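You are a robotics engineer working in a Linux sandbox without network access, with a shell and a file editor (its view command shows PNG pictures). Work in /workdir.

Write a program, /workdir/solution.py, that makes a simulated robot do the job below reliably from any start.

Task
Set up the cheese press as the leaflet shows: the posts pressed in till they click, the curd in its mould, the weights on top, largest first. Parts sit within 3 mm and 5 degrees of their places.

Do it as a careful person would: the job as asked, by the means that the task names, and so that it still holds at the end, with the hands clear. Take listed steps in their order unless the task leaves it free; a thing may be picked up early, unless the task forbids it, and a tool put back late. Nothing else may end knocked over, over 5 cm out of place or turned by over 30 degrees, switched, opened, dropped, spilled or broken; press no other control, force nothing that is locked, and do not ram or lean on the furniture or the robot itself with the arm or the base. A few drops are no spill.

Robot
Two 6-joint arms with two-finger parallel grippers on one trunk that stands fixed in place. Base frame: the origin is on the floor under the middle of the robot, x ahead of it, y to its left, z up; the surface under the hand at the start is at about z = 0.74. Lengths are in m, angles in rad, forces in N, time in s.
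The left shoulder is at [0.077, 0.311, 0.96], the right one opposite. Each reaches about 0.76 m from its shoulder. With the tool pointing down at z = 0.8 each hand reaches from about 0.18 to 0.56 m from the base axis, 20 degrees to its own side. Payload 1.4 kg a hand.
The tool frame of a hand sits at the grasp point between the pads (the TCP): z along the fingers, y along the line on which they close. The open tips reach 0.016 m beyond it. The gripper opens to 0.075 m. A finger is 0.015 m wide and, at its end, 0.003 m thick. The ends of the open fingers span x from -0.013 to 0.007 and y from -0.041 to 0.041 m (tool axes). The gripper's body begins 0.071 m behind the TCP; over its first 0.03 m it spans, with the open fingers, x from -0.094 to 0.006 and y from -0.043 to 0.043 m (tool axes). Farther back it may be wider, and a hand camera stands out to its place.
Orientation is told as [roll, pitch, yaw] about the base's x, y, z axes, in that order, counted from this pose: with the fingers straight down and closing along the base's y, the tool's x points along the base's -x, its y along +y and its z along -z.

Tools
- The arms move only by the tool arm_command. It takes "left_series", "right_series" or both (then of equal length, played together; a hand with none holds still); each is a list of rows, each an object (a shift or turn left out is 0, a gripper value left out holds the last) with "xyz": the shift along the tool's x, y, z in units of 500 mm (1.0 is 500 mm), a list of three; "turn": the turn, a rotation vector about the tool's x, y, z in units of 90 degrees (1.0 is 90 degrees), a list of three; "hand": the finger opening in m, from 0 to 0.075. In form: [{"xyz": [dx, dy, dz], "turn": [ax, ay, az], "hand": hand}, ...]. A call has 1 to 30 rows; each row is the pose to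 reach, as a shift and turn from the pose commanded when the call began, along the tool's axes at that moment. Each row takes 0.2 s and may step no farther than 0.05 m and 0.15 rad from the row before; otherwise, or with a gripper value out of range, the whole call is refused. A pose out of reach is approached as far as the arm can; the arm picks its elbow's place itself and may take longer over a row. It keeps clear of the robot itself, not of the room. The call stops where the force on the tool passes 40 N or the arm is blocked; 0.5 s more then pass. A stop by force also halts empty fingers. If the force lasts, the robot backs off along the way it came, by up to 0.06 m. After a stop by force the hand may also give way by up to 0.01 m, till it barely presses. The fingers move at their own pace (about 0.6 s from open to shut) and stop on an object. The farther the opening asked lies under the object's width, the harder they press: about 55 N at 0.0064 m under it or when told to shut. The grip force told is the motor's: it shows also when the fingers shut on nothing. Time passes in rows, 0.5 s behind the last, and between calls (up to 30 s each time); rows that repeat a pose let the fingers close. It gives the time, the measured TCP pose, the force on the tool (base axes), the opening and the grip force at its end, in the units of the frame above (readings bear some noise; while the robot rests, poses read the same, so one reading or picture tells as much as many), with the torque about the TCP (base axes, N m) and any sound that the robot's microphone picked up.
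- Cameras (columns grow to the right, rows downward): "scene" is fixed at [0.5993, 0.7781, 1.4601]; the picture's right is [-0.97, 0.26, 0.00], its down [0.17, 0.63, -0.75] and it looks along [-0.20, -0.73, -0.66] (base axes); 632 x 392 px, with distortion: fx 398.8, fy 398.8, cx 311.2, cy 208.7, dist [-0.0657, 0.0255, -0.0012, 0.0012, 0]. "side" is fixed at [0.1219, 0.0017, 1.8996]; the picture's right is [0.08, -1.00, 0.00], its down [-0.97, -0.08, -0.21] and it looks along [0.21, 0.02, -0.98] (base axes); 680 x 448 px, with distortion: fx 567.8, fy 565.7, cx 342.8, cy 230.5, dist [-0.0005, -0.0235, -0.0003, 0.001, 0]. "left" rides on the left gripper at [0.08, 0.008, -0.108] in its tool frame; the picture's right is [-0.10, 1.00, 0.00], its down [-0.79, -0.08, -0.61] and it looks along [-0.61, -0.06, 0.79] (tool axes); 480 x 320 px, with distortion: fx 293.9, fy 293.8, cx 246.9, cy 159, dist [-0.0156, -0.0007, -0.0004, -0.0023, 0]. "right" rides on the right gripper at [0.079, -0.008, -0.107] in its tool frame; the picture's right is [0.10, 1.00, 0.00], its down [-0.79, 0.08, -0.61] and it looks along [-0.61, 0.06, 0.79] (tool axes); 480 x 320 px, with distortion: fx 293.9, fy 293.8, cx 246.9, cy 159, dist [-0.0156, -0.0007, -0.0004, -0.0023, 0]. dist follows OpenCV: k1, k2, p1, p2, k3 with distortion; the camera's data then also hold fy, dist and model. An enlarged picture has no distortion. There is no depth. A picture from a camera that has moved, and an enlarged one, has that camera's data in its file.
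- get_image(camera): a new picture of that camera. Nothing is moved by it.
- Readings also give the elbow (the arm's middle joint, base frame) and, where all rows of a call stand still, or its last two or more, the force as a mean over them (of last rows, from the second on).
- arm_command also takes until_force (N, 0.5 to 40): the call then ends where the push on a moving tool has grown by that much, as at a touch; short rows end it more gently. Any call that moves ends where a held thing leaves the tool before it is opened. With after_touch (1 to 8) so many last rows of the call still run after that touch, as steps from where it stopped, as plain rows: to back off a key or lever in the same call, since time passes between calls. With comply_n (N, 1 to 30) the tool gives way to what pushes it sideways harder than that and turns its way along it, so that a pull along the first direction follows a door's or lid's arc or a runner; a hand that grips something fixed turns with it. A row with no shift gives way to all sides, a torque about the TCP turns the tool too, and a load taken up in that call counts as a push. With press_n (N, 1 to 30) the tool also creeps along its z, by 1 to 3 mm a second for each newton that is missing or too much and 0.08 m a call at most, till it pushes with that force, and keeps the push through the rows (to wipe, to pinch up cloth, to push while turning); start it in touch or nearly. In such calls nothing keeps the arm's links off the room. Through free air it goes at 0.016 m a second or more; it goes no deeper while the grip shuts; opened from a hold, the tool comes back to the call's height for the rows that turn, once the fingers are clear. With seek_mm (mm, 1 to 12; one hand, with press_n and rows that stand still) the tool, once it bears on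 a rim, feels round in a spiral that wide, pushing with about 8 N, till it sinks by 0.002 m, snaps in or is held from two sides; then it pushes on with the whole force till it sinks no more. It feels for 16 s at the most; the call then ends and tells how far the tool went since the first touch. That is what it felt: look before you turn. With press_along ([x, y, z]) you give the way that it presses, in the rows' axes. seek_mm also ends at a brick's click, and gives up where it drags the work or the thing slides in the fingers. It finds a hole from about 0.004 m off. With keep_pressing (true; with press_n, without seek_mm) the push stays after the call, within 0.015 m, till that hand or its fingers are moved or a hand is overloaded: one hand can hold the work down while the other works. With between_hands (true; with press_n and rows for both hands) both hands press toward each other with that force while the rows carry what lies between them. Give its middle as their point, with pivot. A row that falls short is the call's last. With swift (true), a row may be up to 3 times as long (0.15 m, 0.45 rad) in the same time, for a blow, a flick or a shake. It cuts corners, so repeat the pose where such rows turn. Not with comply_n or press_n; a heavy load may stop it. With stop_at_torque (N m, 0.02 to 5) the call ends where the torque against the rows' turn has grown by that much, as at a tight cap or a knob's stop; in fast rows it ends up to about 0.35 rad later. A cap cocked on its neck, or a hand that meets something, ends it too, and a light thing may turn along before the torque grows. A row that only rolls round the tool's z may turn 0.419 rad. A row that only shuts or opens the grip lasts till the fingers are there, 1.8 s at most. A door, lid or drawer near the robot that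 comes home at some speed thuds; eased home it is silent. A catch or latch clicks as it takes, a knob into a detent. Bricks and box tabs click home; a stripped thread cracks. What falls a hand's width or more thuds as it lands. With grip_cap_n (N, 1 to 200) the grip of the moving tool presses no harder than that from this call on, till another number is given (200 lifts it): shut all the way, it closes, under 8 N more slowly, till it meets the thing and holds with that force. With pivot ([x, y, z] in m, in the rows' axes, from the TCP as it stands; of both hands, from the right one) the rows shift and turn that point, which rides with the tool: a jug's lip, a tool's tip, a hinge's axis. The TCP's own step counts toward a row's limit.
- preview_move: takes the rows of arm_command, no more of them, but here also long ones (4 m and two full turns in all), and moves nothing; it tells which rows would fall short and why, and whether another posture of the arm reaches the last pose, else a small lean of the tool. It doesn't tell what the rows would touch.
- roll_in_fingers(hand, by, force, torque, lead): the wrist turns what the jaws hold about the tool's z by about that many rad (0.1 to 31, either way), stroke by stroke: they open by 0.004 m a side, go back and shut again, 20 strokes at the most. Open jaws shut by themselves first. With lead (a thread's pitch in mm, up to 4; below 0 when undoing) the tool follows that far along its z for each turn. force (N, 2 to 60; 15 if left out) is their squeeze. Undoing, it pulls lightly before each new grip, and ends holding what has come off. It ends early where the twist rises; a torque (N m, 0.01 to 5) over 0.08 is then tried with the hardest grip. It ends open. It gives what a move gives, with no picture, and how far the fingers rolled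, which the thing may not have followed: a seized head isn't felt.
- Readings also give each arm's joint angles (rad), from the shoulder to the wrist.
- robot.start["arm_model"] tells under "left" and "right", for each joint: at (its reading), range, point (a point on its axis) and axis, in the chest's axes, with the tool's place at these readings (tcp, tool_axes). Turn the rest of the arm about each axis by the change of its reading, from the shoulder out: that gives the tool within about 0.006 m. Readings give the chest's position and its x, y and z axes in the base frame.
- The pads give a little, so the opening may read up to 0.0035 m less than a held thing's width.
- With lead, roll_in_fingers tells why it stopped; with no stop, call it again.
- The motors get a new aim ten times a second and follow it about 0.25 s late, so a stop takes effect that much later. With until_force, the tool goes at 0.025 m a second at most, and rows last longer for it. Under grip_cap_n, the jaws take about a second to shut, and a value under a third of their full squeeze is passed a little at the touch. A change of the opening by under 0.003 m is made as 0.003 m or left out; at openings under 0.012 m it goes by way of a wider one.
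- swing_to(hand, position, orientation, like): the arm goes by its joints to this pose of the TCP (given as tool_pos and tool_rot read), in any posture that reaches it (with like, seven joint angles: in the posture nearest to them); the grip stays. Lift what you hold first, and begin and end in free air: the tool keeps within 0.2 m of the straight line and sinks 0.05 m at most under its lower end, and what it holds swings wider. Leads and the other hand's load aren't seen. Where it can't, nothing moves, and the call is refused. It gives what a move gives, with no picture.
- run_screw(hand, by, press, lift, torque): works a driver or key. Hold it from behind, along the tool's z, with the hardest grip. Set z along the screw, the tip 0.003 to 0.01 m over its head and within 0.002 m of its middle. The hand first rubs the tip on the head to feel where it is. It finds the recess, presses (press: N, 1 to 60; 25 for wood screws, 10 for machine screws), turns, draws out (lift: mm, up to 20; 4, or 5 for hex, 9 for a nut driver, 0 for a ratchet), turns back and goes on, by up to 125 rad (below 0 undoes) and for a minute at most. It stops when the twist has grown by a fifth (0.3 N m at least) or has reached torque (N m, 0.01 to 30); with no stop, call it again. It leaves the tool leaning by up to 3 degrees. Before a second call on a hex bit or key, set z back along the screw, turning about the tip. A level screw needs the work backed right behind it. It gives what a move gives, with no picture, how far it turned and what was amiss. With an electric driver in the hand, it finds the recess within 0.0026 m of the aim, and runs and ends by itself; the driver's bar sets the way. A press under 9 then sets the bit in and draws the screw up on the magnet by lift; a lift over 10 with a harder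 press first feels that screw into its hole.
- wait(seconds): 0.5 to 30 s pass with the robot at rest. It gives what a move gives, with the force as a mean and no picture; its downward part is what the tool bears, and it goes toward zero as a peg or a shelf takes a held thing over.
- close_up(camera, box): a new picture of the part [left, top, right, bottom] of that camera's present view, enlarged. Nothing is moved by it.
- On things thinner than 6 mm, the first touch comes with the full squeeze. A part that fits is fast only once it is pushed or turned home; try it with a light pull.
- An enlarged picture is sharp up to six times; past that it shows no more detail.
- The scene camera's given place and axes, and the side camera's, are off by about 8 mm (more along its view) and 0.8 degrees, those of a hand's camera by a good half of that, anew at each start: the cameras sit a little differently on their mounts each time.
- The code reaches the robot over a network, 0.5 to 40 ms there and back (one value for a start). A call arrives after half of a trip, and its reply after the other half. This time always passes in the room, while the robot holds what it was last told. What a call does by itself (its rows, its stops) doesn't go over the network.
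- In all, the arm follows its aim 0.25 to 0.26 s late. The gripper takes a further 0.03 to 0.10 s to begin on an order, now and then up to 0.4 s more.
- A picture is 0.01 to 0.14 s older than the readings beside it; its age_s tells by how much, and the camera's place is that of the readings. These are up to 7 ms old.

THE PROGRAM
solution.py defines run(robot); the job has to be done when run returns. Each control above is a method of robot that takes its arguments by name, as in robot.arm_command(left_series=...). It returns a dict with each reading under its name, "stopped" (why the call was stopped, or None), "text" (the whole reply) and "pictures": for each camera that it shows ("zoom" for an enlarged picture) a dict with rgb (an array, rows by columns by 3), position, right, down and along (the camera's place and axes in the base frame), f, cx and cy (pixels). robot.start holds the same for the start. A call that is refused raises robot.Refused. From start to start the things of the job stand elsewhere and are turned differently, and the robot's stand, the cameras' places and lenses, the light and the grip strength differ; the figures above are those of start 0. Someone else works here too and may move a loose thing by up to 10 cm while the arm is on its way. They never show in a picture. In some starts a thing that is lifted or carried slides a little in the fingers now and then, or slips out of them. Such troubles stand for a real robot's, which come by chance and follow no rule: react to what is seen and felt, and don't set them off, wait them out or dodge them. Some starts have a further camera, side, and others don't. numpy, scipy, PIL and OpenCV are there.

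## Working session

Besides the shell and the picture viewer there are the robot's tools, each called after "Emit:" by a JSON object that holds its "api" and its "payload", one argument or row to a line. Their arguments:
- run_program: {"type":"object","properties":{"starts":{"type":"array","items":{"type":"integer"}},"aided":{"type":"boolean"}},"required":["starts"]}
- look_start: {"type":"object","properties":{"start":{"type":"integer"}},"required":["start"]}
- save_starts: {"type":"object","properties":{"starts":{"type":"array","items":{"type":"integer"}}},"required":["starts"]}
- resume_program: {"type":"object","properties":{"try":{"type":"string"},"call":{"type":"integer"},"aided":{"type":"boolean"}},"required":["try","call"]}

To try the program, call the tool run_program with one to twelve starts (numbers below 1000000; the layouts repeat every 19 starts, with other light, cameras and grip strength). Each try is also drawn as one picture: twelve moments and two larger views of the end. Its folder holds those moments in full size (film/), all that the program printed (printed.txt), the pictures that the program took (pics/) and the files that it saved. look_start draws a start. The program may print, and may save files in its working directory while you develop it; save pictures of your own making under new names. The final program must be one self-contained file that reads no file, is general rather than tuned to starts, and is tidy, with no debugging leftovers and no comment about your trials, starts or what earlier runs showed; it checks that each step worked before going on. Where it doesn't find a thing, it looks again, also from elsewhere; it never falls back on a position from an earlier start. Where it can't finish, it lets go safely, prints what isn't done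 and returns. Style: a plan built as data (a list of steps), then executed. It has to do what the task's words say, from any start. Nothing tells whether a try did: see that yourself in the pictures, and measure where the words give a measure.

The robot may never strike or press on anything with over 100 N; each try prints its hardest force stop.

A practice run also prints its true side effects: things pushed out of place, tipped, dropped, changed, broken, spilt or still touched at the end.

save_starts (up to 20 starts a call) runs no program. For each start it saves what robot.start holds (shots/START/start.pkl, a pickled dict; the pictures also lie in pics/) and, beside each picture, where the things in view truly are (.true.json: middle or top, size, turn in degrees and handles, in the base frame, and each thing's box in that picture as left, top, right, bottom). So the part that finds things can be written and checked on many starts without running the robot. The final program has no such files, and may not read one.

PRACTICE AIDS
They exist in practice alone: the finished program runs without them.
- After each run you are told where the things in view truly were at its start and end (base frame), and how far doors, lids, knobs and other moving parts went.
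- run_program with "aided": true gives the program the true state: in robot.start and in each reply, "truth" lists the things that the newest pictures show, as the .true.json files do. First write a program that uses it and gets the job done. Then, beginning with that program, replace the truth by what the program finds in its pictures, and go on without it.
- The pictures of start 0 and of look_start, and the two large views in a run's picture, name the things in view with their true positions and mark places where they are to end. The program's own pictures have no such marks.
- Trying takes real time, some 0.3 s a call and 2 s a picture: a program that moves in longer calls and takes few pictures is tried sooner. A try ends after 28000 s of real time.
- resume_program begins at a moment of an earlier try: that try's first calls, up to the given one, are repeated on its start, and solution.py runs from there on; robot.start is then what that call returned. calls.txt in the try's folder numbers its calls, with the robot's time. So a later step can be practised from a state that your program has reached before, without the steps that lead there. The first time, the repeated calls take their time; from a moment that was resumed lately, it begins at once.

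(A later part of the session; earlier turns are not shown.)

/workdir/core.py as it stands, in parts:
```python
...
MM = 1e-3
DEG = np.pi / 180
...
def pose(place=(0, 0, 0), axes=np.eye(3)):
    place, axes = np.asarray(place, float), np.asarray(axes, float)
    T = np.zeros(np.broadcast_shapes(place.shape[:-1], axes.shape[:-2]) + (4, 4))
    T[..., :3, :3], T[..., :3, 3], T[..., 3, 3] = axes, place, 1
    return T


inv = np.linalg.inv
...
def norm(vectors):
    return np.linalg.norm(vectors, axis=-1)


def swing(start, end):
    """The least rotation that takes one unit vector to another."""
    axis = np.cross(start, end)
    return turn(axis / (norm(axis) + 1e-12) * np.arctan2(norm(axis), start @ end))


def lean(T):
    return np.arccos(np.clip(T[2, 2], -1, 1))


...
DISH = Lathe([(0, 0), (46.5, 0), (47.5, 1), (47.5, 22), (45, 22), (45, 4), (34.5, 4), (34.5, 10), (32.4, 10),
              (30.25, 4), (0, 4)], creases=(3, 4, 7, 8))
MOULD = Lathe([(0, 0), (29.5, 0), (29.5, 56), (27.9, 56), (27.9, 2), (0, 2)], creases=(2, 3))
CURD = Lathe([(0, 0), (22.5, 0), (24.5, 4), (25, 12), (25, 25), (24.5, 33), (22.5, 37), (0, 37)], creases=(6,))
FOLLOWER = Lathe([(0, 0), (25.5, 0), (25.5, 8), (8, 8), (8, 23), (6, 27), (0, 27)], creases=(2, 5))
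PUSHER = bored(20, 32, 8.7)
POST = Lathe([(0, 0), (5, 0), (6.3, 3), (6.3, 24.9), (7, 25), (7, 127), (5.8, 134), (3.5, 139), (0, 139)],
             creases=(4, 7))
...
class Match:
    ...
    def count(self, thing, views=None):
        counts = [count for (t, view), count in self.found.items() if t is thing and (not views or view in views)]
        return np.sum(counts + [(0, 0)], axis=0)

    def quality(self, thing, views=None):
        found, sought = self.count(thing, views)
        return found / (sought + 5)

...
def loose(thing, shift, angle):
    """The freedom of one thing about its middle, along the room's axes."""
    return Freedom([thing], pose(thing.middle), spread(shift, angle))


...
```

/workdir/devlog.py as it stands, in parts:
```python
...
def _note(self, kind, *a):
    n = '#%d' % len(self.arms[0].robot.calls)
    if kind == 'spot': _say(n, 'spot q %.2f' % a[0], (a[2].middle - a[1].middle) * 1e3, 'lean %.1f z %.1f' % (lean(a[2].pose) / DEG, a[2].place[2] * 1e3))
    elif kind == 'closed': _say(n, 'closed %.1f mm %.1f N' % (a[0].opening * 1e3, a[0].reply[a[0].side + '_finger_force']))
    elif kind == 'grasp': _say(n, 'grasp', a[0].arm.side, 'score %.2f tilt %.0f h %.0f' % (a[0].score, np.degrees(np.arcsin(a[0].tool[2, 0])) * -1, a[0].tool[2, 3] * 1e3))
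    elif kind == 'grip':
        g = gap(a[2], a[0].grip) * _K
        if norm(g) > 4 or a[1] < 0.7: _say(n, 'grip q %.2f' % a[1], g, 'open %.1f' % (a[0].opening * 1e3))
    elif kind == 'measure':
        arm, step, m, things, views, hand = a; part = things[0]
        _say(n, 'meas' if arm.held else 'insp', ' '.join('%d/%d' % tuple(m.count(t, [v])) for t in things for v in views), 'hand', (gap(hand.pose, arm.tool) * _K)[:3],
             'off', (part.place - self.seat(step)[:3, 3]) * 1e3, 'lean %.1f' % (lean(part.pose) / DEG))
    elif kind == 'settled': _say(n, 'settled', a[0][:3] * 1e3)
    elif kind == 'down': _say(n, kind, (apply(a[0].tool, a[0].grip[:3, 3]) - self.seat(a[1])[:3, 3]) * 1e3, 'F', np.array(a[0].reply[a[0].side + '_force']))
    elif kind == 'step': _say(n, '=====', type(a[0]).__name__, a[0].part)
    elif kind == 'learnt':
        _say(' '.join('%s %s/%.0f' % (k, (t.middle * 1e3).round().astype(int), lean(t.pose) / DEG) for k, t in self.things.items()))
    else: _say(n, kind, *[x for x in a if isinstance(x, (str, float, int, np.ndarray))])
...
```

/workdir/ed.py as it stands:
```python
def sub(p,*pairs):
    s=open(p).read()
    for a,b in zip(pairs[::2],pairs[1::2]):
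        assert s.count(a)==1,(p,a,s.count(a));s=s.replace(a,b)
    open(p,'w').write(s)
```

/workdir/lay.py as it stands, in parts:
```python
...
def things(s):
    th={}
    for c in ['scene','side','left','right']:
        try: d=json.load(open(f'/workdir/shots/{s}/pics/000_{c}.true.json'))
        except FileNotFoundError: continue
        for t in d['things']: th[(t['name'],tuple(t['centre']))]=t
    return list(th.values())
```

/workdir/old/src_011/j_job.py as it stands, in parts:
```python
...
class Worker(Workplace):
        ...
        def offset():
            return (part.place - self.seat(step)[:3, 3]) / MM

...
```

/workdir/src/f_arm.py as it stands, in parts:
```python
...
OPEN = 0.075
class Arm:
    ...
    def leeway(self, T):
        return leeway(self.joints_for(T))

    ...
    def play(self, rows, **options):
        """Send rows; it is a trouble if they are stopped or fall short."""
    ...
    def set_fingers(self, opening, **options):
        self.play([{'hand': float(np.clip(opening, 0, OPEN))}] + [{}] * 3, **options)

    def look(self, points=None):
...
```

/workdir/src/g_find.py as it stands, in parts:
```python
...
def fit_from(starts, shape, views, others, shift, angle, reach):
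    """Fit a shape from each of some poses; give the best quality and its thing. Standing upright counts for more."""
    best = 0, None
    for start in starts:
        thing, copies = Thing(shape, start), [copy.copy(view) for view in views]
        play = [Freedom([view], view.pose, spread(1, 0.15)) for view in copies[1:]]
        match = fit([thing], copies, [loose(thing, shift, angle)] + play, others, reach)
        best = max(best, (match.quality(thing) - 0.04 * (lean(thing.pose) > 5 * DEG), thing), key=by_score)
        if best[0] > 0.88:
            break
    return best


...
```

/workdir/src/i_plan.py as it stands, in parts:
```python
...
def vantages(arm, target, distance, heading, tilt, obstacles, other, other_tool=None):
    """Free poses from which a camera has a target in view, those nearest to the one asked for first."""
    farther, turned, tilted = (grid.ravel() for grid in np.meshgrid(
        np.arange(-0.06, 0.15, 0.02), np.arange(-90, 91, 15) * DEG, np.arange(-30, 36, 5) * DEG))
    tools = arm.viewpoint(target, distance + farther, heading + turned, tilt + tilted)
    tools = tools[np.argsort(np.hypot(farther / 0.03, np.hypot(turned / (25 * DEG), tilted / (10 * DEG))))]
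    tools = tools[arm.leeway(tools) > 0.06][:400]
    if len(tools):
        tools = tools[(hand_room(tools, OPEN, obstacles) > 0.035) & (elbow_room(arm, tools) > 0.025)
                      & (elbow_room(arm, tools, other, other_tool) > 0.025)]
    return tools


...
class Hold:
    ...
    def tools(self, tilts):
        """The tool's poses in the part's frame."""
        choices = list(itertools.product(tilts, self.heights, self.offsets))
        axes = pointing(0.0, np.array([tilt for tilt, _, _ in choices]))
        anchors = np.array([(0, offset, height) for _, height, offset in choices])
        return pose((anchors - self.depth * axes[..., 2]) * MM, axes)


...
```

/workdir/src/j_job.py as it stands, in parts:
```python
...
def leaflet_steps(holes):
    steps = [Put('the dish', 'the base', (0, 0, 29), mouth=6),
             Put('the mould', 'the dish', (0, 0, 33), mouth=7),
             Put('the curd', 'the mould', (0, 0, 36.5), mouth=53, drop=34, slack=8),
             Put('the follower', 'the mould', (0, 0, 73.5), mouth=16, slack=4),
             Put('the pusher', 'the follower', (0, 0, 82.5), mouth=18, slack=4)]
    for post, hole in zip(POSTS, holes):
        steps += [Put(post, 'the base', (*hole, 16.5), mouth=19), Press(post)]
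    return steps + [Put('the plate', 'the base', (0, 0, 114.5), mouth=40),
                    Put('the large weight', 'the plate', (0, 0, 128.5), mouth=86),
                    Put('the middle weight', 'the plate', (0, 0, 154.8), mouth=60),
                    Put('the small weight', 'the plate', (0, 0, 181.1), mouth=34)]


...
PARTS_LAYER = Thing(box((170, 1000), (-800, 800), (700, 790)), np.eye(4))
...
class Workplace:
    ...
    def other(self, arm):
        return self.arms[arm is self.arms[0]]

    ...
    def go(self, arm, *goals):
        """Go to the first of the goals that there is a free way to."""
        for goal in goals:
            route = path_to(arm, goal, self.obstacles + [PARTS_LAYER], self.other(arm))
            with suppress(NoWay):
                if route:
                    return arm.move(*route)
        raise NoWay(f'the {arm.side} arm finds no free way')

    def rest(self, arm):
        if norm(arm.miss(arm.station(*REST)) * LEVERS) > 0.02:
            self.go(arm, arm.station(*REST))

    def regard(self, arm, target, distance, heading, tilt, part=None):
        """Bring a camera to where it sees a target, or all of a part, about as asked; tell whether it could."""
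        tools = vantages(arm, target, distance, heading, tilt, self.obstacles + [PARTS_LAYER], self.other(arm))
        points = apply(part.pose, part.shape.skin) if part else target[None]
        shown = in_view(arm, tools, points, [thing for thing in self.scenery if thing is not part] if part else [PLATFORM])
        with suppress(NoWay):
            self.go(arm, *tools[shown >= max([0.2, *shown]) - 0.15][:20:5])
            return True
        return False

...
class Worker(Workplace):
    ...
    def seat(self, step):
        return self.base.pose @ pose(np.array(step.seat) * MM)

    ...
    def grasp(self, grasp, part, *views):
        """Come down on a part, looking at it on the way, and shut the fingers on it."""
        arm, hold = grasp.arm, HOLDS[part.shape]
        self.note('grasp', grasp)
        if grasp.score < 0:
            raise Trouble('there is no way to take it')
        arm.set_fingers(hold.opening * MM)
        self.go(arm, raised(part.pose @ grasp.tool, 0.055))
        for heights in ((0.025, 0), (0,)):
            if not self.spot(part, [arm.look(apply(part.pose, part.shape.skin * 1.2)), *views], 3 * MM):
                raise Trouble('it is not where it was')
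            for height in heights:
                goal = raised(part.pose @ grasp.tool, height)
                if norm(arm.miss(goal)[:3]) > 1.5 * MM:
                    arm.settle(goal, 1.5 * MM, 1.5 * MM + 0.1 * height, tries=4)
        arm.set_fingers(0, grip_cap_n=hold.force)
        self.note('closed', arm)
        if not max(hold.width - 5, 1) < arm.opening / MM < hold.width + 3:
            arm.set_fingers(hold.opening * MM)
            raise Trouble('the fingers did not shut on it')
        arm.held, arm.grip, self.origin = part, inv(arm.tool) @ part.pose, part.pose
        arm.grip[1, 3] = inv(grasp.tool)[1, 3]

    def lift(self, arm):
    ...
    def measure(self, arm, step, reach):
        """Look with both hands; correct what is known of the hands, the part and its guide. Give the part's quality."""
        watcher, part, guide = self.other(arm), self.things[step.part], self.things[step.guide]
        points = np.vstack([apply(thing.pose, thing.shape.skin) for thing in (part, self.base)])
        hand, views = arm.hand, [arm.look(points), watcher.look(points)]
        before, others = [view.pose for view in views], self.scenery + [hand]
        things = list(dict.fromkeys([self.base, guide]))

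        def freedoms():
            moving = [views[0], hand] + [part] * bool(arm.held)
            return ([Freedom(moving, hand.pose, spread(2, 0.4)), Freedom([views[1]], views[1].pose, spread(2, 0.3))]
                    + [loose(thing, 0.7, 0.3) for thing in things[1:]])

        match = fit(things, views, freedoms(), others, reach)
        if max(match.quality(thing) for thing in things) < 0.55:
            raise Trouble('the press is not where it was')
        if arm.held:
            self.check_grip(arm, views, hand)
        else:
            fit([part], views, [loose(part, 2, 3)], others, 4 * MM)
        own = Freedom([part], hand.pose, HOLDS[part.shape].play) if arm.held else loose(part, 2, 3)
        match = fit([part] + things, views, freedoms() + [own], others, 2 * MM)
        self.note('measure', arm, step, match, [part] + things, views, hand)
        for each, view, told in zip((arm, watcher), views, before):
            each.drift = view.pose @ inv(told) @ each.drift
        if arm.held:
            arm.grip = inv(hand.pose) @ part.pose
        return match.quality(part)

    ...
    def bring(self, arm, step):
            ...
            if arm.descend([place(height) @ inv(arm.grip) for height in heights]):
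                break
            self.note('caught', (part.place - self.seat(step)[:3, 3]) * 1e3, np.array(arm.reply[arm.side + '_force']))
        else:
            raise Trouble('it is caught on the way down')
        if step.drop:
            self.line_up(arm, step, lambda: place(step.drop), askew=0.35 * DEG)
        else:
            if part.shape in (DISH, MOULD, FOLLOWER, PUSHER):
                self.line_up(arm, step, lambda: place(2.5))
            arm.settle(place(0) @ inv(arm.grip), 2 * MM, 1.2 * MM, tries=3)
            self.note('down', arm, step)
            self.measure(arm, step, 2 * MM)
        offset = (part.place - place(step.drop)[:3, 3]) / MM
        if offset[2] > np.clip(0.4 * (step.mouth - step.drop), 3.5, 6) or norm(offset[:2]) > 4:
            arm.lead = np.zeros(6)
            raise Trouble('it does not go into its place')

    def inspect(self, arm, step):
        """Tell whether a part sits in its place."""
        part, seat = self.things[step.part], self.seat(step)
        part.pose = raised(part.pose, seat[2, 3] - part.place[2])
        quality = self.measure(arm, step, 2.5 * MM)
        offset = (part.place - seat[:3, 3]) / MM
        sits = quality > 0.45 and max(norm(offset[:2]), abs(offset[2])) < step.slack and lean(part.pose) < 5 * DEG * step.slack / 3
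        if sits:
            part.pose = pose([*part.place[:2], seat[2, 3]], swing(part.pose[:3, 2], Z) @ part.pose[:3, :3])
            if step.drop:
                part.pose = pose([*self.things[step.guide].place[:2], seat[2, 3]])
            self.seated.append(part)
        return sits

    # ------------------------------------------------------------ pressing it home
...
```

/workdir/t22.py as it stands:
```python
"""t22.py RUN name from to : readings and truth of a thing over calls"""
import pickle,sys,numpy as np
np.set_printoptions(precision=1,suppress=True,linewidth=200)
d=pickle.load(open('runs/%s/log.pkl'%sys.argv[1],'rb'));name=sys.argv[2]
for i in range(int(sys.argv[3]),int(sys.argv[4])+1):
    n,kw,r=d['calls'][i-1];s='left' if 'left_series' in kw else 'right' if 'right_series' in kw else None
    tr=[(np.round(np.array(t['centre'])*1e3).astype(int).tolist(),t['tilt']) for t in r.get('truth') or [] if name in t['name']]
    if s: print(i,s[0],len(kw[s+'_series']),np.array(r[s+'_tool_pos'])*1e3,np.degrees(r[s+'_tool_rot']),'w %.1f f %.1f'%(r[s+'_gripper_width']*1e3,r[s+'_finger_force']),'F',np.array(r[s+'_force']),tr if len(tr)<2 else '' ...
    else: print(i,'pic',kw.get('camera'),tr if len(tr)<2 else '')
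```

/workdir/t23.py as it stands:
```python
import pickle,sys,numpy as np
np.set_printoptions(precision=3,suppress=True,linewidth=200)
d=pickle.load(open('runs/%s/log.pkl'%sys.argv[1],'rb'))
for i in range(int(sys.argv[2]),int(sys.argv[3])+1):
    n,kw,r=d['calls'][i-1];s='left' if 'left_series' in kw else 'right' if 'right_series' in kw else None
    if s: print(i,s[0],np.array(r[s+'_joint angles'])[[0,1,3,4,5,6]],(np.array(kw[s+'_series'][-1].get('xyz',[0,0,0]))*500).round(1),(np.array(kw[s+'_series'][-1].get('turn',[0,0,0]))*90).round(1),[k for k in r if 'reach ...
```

View /workdir/v/a.png

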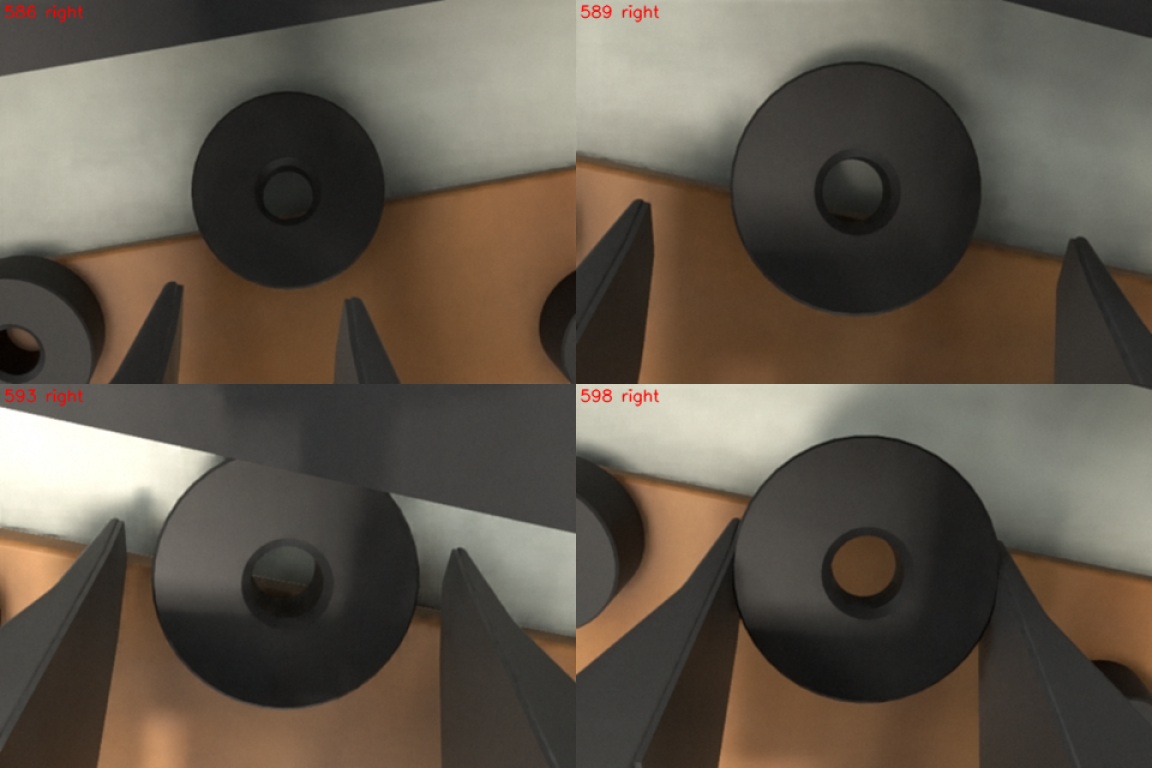

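```bash
cd /workdir; grep -B7 -A2 trouble runs/025_start130/notes.txt | cut -c1-160 | head -70; echo ----; grep -B5 -A2 "no free way" runs/025_start123/notes.txt | cut -c1-160 | head -12; echo ---; grep -B6 -A3 "fell short" runs/025_start132/notes.txt | cut -c1-220
```

```text
the base [301 117 758]/0 the rack [450 385 762]/1 post 1 [451 295 819]/1 post 2 [451 355 820]/1 post 3 [451 415 820]/1 post 4 [451 475 821]/1 the plate [ 392 -2
#85 ===== Put the dish
#87 spot q 0.93 [ 3.3  0.7 -0.4] lean 0.3 z 750.2
#87 grasp left score 0.86 tilt -0 h 27
#90 spot q 0.96 [0.3 1.1 1. ] lean 0.4 z 751.2
#94 spot q 0.50 [1.8 0.9 1.9] lean 0.6 z 753.1
#94 trouble it is not where it was
#99 base 0.9725274725274725 [-0.5  0.1 -0.   0.   0.  -1.4]
#101 spot q 0.09 [12.8  3.1  9.5] lean 4.2 z 760.7
--
#409 settled [-1.2  1.3 -1.1]
#411 meas 48/52 44/55 48/50 141/141 hand [ 0.6  0.6 -0.4] off [ 1.4 -0.6 23.4] lean 0.4
#413 settled [-0.1  0.1  0.3]
#415 meas 48/52 41/53 45/46 137/139 hand [ 0.8  0.  -0.1] off [ 0.8  0.1 22.1] lean 0.5
#422 down [ 0.2 -0.1  2.4] F [-0.3  0.9  4.3]
#424 meas 29/34 29/36 42/42 143/145 hand [ 0.1 -0.4  0.6] off [-1.   1.4  5.2] lean 0.8
#428 insp 101/120 71/88 50/50 147/150 hand [-1.5  1.7  0.8] off [-3.1  4.3 -0.3] lean 3.3
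#428 trouble it does not sit as it should
#434 base 0.9596774193548387 [ 0.  -0.3  0.   0.  -0.  -4.1]
#438 insp 81/98 79/96 75/76 125/126 hand [-0.8 -1.2 -0.3] off [-0.2 -0.9  0.9] lean 0.6
--
#532 caught [ 0.   0.2 19.1] [-1.2  2.5  4.3]
#534 settled [0.1 0.  0.4]
#536 grip q 0.65 [ 0.4  0.4 -0.2 -0.3  0.3  0.1] open 12.8
#536 meas 18/39 34/38 69/70 106/106 hand [ 0.2 -0.3  0. ] off [-0.1  0.1 22.6] lean 0.8
#543 down [ 1.2 -1.8  1.1] F [ 0.6 -1.1  1.6]
#545 grip q 0.64 [-4.3 -2.9 -0.2  1.9 -4.3 -0.2] open 12.8
#545 meas 13/20 24/26 62/62 101/101 hand [-0.9 -0.8  0.3] off [ 2.3 -6.   2.4] lean 4.1
#545 trouble it does not go into its place
#550 base 0.9263157894736842 [-0.7  0.6  0.  -0.   0.   2.3]
#555 grip q 0.78 [ 3.   4.3  0.8 -2.9  3.6  0.7] open 12.8
--
#568 grip q 0.65 [-1.9 -0.1  0.9  0.2 -3.4 -0.1] open 12.8
#568 meas 41/52 41/52 77/80 112/112 hand [-1.   0.1 -0.6] off [-0.1 -0.9 21.8] lean 2.4
#571 settled [-0.3  0.2  0.3]
#573 meas 52/66 40/53 81/83 111/111 hand [ 0.5 -0.2  0.3] off [ 0.3  0.4 21.9] lean 2.0
#578 down [-0.4  1.3  0.2] F [-0.7 -0.7  0.5]
#580 grip q 0.64 [11.5 -0.5 -2.4  0.2  7.4 -0.1] open 12.8
#580 meas 9/18 32/39 66/67 115/119 hand [-0.9 -0.9 -0. ] off [-8.6  6.5 -0.3] lean 6.5
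#580 trouble it does not go into its place
#585 base 0.9183673469387755 [-0.2  0.1  0.  -0.   0.   0.8]
#590 grip q 0.84 [-10.4   1.1   2.2  -1.8  -7.4   0.5] open 12.8
--
   #722 {'right hand out of reach, approached as far as the arm can': "row 6 (row 6: the arm would meet the robot's body; short by 0.004 m and 0.017 rad)"}
#731 searched the middle weight
#733 spot q 0.87 [-1.3 -1.3  2.8] lean 1.3 z 754.0
#733 grasp right score 0.79 tilt -30 h 23
#736 spot q 0.87 [ 1.2  2.1 -1.5] lean 0.9 z 752.5
#740 spot q 0.78 [ 0.2 -0.1  0.4] lean 0.7 z 753.0
#741 closed 48.6 mm 54.9 N
#746 trouble the left arm finds no free way
#752 base 0.835820895522388 [-1.7  0.  -0.  -0.  -0.  -8.1]
#755 trouble the left arm finds no free way
#761 base 0.8333333333333334 [-0.4 -0.4 -0.  -0.  -0.  -9.1]
#767 meas 102/133 37/40 0/0 0/0 97/98 99/102 hand [-0.5 -0.3 -3.2] off [-10.2  -8.2  68.5] lean 5.4
----
#274 grasp left score 0.85 tilt -25 h 30
#277 spot q 0.79 [-0.4 -1.  -0.1] lean 14.6 z 746.7
#282 spot q 0.75 [0.2 1.1 0.8] lean 14.6 z 747.5
#284 closed 38.0 mm 21.0 N
   #288 {'right hand out of reach, approached as far as the arm can': 'row 11 (row 11: the arm would meet the other arm; short by 0.022 m and 0.087 rad)'}
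#289 trouble the right arm finds no free way
   #290 {'left hand out of reach, approached as far as the arm can': 'row 1 (row 1: the arm would meet the other arm; short by 0.005 m and 0.0 rad)'}
#295 base 0.9637681159420289 [-0.5  0.4  0.  -0.   0.   1.7]
---
#230 grip q 0.56 [ 0.2  0.  -0.2 -0.   0.   0. ] open 48.5
#230 meas 43/62 20/32 112/122 179/180 76/85 81/92 hand [-1.  -0.8 -0.2] off [ 0.2 -1.5 36.1] lean 0.4
#237 settled [-0.4  1.5 -1.3]
#239 grip q 0.56 [ 0.4  0.1  0.  -0.   0.   0. ] open 48.5
#239 meas 37/59 20/32 112/122 179/181 73/85 79/92 hand [0.3 0.2 0.9] off [ 0.5 -1.3 36.1] lean 0.6
   #240 {'left hand out of reach, approached as far as the arm can': "row 1 (row 1: the arm can't take that pose from this posture; short by 0.0 m and 0.052 rad)"}
#241 trouble the left arm fell short
#247 base 0.9565217391304348 [-0.5 -0.6  0.   0.   0.   0.9]
#251 insp 23/24 20/21 164/172 211/226 134/146 123/129 hand [ 0.5 -1.6  0.7] off [ 2.1 -1.9  0.1] lean 1.7
#251 ===== Put the follower
```

```bash
cd /workdir; python t22.py 025_start132 curd 231 245 | cut -c1-170; python t23.py 025_start132 231 240 | cut -c1-100; awk '/===== Put the curd/{f=1} /===== Put the follower/{f=0} f' runs/025_start132/notes.txt | cut -c1-150 | head -24
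```

```text
231 l 3 [464.3   3.3 847.4] [ -2.  -13.4 -36.6] w 48.5 f 5.7 F [-1.2 -0.3  5.9] [([465, 7, 831], 1)]  
232 l 3 [464.5   3.3 847.4] [ -2.  -13.5 -36.5] w 48.5 f 6.2 F [ 0.  -1.5  7.2] [([466, 7, 831], 1)]  
233 l 3 [464.6   3.6 847.3] [ -2.  -13.4 -36.5] w 48.5 f 5.9 F [ 0.2 -1.1  6.4] [([466, 7, 831], 1)]  
234 l 3 [464.6   3.6 847.2] [ -2.  -13.4 -36.5] w 48.5 f 5.4 F [-0.3 -2.   8.4] [([466, 7, 831], 1)]  
235 l 3 [464.7   3.6 847.3] [ -2.  -13.4 -36.5] w 48.5 f 6.1 F [ 1.  -1.   7.3] [([466, 7, 831], 1)]  
236 l 3 [464.8   3.9 847.2] [ -2.2 -13.3 -36.4] w 48.5 f 6.3 F [-2.3  0.2  6.7] [([466, 7, 831], 1)]  
237 l 3 [464.8   3.8 847.4] [ -2.2 -13.5 -36.4] w 48.5 f 6.4 F [ 2.2 -1.9  8.2] [([466, 7, 831], 1)]  
238 pic left [([466, 7, 831], 1)]
239 pic right [([466, 7, 831], 1)]
240 l 4 [464.3   3.6 849.2] [ -2.3 -13.5 -36.5] w 61.5 f 0.1 F [-0.8 -0.2 -0.1] [([467, 6, 795], 0)]  
241 pic None [([467, 6, 795], 0)]
242 l 4 [464.    3.1 850.3] [ -2.3 -13.5 -36.5] w 73.5 f 0.1 F [-1.8  0.8 -1. ] [([467, 6, 795], 0)]  
243 l 9 [464.8   2.9 911.9] [ -2.3 -13.8 -36.5] w 73.5 f 0.1 F [-3.3  2.4 -1.5] [([467, 6, 795], 0)]  
244 l 20 [244.6 430.2 976.9] [-1.5 -2.5 34.8] w 73.5 f 0.1 F [1.1 1.  1.1] [([467, 6, 795], 0)]  
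245 r 18 [ 240.7 -423.   979.1] [  0.4   0.8 -36.3] w 75.0 f 0.0 F [ 0.3 -0.3 -1.4] [([467, 6, 795], 0)]  
231 l [ 0.621  0.967  0.918  1.025  1.531 -0.017] [-0.3  1.2 -0. ] [-0.  -0.  -0.2] ["left joints al
232 l [ 0.621  0.965  0.922  1.019  1.531 -0.016] [0.8 0.8 1.2] [-0.1  0.2 -0.1] ["left joints allow
233 l [ 0.621  0.967  0.92   1.023  1.532 -0.016] [1.3 0.9 1. ] [-0.1  0.3 -0. ] ["left joints allow
234 l [ 0.621  0.967  0.92   1.023  1.532 -0.016] [0.7 0.7 0.8] [-0.   0.2 -0. ] ["left joints allow
235 l [ 0.62   0.967  0.92   1.023  1.532 -0.016] [0.7 0.7 0.8] [-0.   0.2 -0. ] ["left joints allow
236 l [ 0.618  0.97   0.913  1.028  1.529 -0.017] [0.7 0.3 0.8] [-0.   0.2 -0. ] ["left joints allow
237 l [ 0.62   0.965  0.923  1.019  1.529 -0.016] [ 1.  -0.1  1. ] [-0.1  0.1  0. ] ["left joints al
240 l [ 0.62   0.962  0.922  1.025  1.527 -0.016] [0 0 0] [0 0 0] ['left hand out of reach, approach
#179 ===== Put the curd
#182 spot q 0.83 [ 3.5  4.4 -4.7] lean 1.4 z 742.0
#182 grasp left score 0.99 tilt 10 h 38
#185 spot q 0.84 [-0.2  0.6  0. ] lean 1.4 z 742.1
#189 spot q 0.86 [-0.4 -0.1 -0.6] lean 1.3 z 741.4
#190 closed 48.5 mm 5.7 N
#193 grip q 0.61 [ 0.1 -0.2  0.2 -0.   0.   0. ] open 48.5
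#197 grip q 0.70 [ 0.4  0.1 -0.3  0.   0.  -0. ] open 48.5
#197 meas 68/99 40/48 97/101 168/169 90/105 114/125 hand [-0.2  0.3  0.3] off [-0.3  2.9 80.3] lean 0.1
#202 settled [0.  0.1 0.2]
#204 meas 65/95 45/59 106/116 175/176 90/101 86/97 hand [ 0.5 -0.2 -0.4] off [-0.3 -0.6 56.2] lean 0.3
#215 settled [ 0.4  0.4 -1.9]
#217 grip q 0.63 [-0.1 -0.4 -0.3 -0.   0.   0. ] open 48.5
#217 meas 42/59 22/32 114/123 179/180 79/87 77/91 hand [ 0.1 -0.6  0.2] off [-0.3 -1.6 36.3] lean 0.3
#219 settled [-0.1  0.6 -1.4]
#221 grip q 0.58 [ 0.2  0.2  0.1 -0.   0.   0. ] open 48.5
#221 meas 40/60 19/32 113/122 176/177 75/85 80/92 hand [-0.3 -1.   1. ] off [-0.1 -1.5 36.1] lean 0.3
#228 settled [-1.2  0.7 -2.2]
#230 grip q 0.56 [ 0.2  0.  -0.2 -0.   0.   0. ] open 48.5
#230 meas 43/62 20/32 112/122 179/180 76/85 81/92 hand [-1.  -0.8 -0.2] off [ 0.2 -1.5 36.1] lean 0.4
#237 settled [-0.4  1.5 -1.3]
#239 grip q 0.56 [ 0.4  0.1  0.  -0.   0.   0. ] open 48.5
#239 meas 37/59 20/32 112/122 179/181 73/85 79/92 hand [0.3 0.2 0.9] off [ 0.5 -1.3 36.1] lean 0.6
   #240 {'left hand out of reach, approached as far as the arm can': "row 1 (row 1: the arm can't take that pose from this posture; short by 0.0 m and
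```

```bash
cd /workdir; cp -r src old/src_025; python - <<'E'
from ed import sub
sub('src/f_arm.py',
"""        self.play([{'hand': float(np.clip(opening, 0, OPEN))}] + [{}] * 3, **options)
""",
'''        with suppress(NoWay):
            self.play([{'hand': float(np.clip(opening, 0, OPEN))}] + [{}] * 3, **options)

    def shut(self, force):
        """Shut the fingers with a force. A very light grip often comes out wrong, and is then taken anew."""
        self.set_fingers(0, grip_cap_n=force)
        for wider in np.tile((4, 7, 5.5, 6.5), 4) * MM:
            if force > 5 or 0.8 * force < self.reply[f'{self.side}_finger_force'] < 2.2 * force:
                return
            self.set_fingers(self.opening + wider)
            self.set_fingers(0)
''')
sub('src/j_job.py',
"""        arm.set_fingers(0, grip_cap_n=hold.force)
""","""        arm.shut(hold.force)
""",
"""        arm.held, arm.grip, self.origin = part, inv(arm.tool) @ part.pose, part.pose
        arm.grip[1, 3] = inv(grasp.tool)[1, 3]
""",
"""        grip = inv(arm.tool) @ part.pose
        between_pads = grip[:3, 2] * [1, 0, 1]
        grip = pose(axes=swing(grip[:3, 2], between_pads / norm(between_pads))) @ grip
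        grip[1, 3] = inv(grasp.tool)[1, 3]
        arm.held, arm.grip, self.origin = part, grip, part.pose
""",
"mouth=53, drop=34, slack=8","mouth=53, drop=37, slack=8",
"mouth=19), Press","mouth=19, slack=6), Press",
"""        things = list(dict.fromkeys([self.base, guide]))
""",
"""        things = list(dict.fromkeys([self.base, guide] + [thing for thing in self.seated if thing.shape is POST]))
""",
"""                    + [loose(thing, 0.7, 0.3) for thing in things[1:]])
""","""                    + [loose(guide, 0.7, 0.3)] * (guide is not self.base))
""",
"""        if max(match.quality(thing) for thing in things) < 0.55:
""","""        found, sought = sum(match.count(thing) for thing in things)
        if found < 0.5 * sought - 5:
""",
"""            if part.shape in (DISH, MOULD, FOLLOWER, PUSHER):
""","""            if part.shape is not POST:
""",
"""        offset = (part.place - place(step.drop)[:3, 3]) / MM
        if offset[2] > np.clip(0.4 * (step.mouth - step.drop), 3.5, 6) or norm(offset[:2]) > 4:
""","""        if part.place[2] > place(step.drop + np.clip(0.4 * (step.mouth - step.drop), 3.5, 6))[2, 3]:
""",
"""        sits = quality > 0.45 and max(norm(offset[:2]), abs(offset[2])) < step.slack and lean(part.pose) < 5 * DEG * step.slack / 3
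        if sits:
            part.pose = pose([*part.place[:2], seat[2, 3]], swing(part.pose[:3, 2], Z) @ part.pose[:3, :3])
            if step.drop:
                part.pose = pose([*self.things[step.guide].place[:2], seat[2, 3]])
            self.seated.append(part)
        return sits
""",
"""        if quality < 0.45 or max(norm(offset[:2]), abs(offset[2]), 0.6 * lean(part.pose) / DEG) > step.slack:
            return False
        place = seat[:2, 3] if part.shape in (CURD, POST) else part.place[:2]
        part.pose = pose([*place, seat[2, 3]], swing(part.pose[:3, 2], Z) @ part.pose[:3, :3])
        self.seated.append(part)
        return True
""")
sub('src/g_find.py',
'''    """Fit a shape from each of some poses; give the best quality and its thing. Standing upright counts for more."""''',
'''    """Fit a shape from each of some poses; give the best quality and its thing. The first one's lean is favoured."""''',
"""        best = max(best, (match.quality(thing) - 0.04 * (lean(thing.pose) > 5 * DEG), thing), key=by_score)
""","""        otherwise = lean(inv(starts[0]) @ thing.pose) > 5 * DEG
        best = max(best, (match.quality(thing) - 0.04 * otherwise, thing), key=by_score)
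""")
sub('src/i_plan.py',"tools = tools[arm.leeway(tools) > 0.06][:400]","tools = tools[arm.leeway(tools) > 0.06]")
sub('src/j_job.py',"tools = vantages(arm, target, distance, heading, tilt, self.obstacles + [PARTS_LAYER], self.other(arm))\n",
"tools = vantages(arm, target, distance, heading, tilt, self.obstacles + [PARTS_LAYER], self.other(arm))[:300]\n")
sub('devlog.py',"for t in things for v in views)","for t in things[:3] for v in views)")
E
python build.py devlog.py; time OMP_NUM_THREADS=1 python fake.py 'range(19)' 2>&1 | tail -25 | cut -c1-200
```

```text
0 ['Pr0.9/10', 'Pl0.9/15', 'Pr1.0/10', 'Pl0.9/10'] calls 387 t 24
1 ['Pr0.9/10', 'Pl0.9/10', 'Pl0.7/-5', 'Pl0.9/5'] calls 387 t 25
2 ['Pr0.9/20', 'Pr0.9/10', 'Pl0.9/10'] calls 395 t 19
3 ['the curd staged [420. 280. 750.]', 'Pr1.0/10', 'Pr0.9/10'] calls 448 t 24
4 ['Pr0.9/10', 'Pl0.9/10'] calls 389 t 25
5 ['Pr0.9/15', 'Pl0.9/15', 'Pr0.9/10', 'Pl0.9/10'] calls 389 t 20
6 ['the curd staged [400. 280. 750.]', 'Pr0.8/35', 'Pl0.9/30', 'Pr0.9/10', 'Pl0.9/10', 'the middle weight g0.3'] calls 441 t 17
7 ['Pr0.9/15', 'Pr0.9/10', 'Pl0.9/10'] calls 384 t 22
8 ['the curd staged [400. 280. 750.]', 'Pr0.9/10', 'Pl0.9/10'] calls 434 t 23
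9 ['Pl0.9/10', 'Pr0.9/10', 'Pl1.0/10'] calls 388 t 25
10 ['Pr0.9/20', 'Pl0.9/25', 'Pl0.9/10'] calls 386 t 21
11 ['Pr0.9/25', 'Pr0.9/10', 'Pl0.9/10'] calls 396 t 22
12 ['Pr0.9/10', 'Pl0.9/10', 'Pr1.0/10'] calls 387 t 28
13 ['Pr0.9/15', 'Pr0.9/10', 'Pl0.9/10'] calls 388 t 25
14 ['Pr0.9/10', 'Pr0.9/5', 'Pl0.9/10'] calls 390 t 29
15 ['Pl0.9/20', 'Pl0.9/15', 'Pl0.9/10', 'the middle weight staged [ 400. -280.  750.]'] calls 400 t 23
16 ['the curd staged [380. 300. 750.]', 'Pl0.9/10', 'Pl1.0/10', 'Pl0.9/-0'] calls 435 t 28
17 ['Pr0.9/10', 'Pr1.0/10'] calls 389 t 25
18 ['Pr0.9/25', 'Pr0.9/10', 'Pl0.9/15', 'Pl0.9/10', 'the large weight g0.4'] calls 388 t 20
real	3m52.005s
user	7m13.228s
sys	0m3.764s
```

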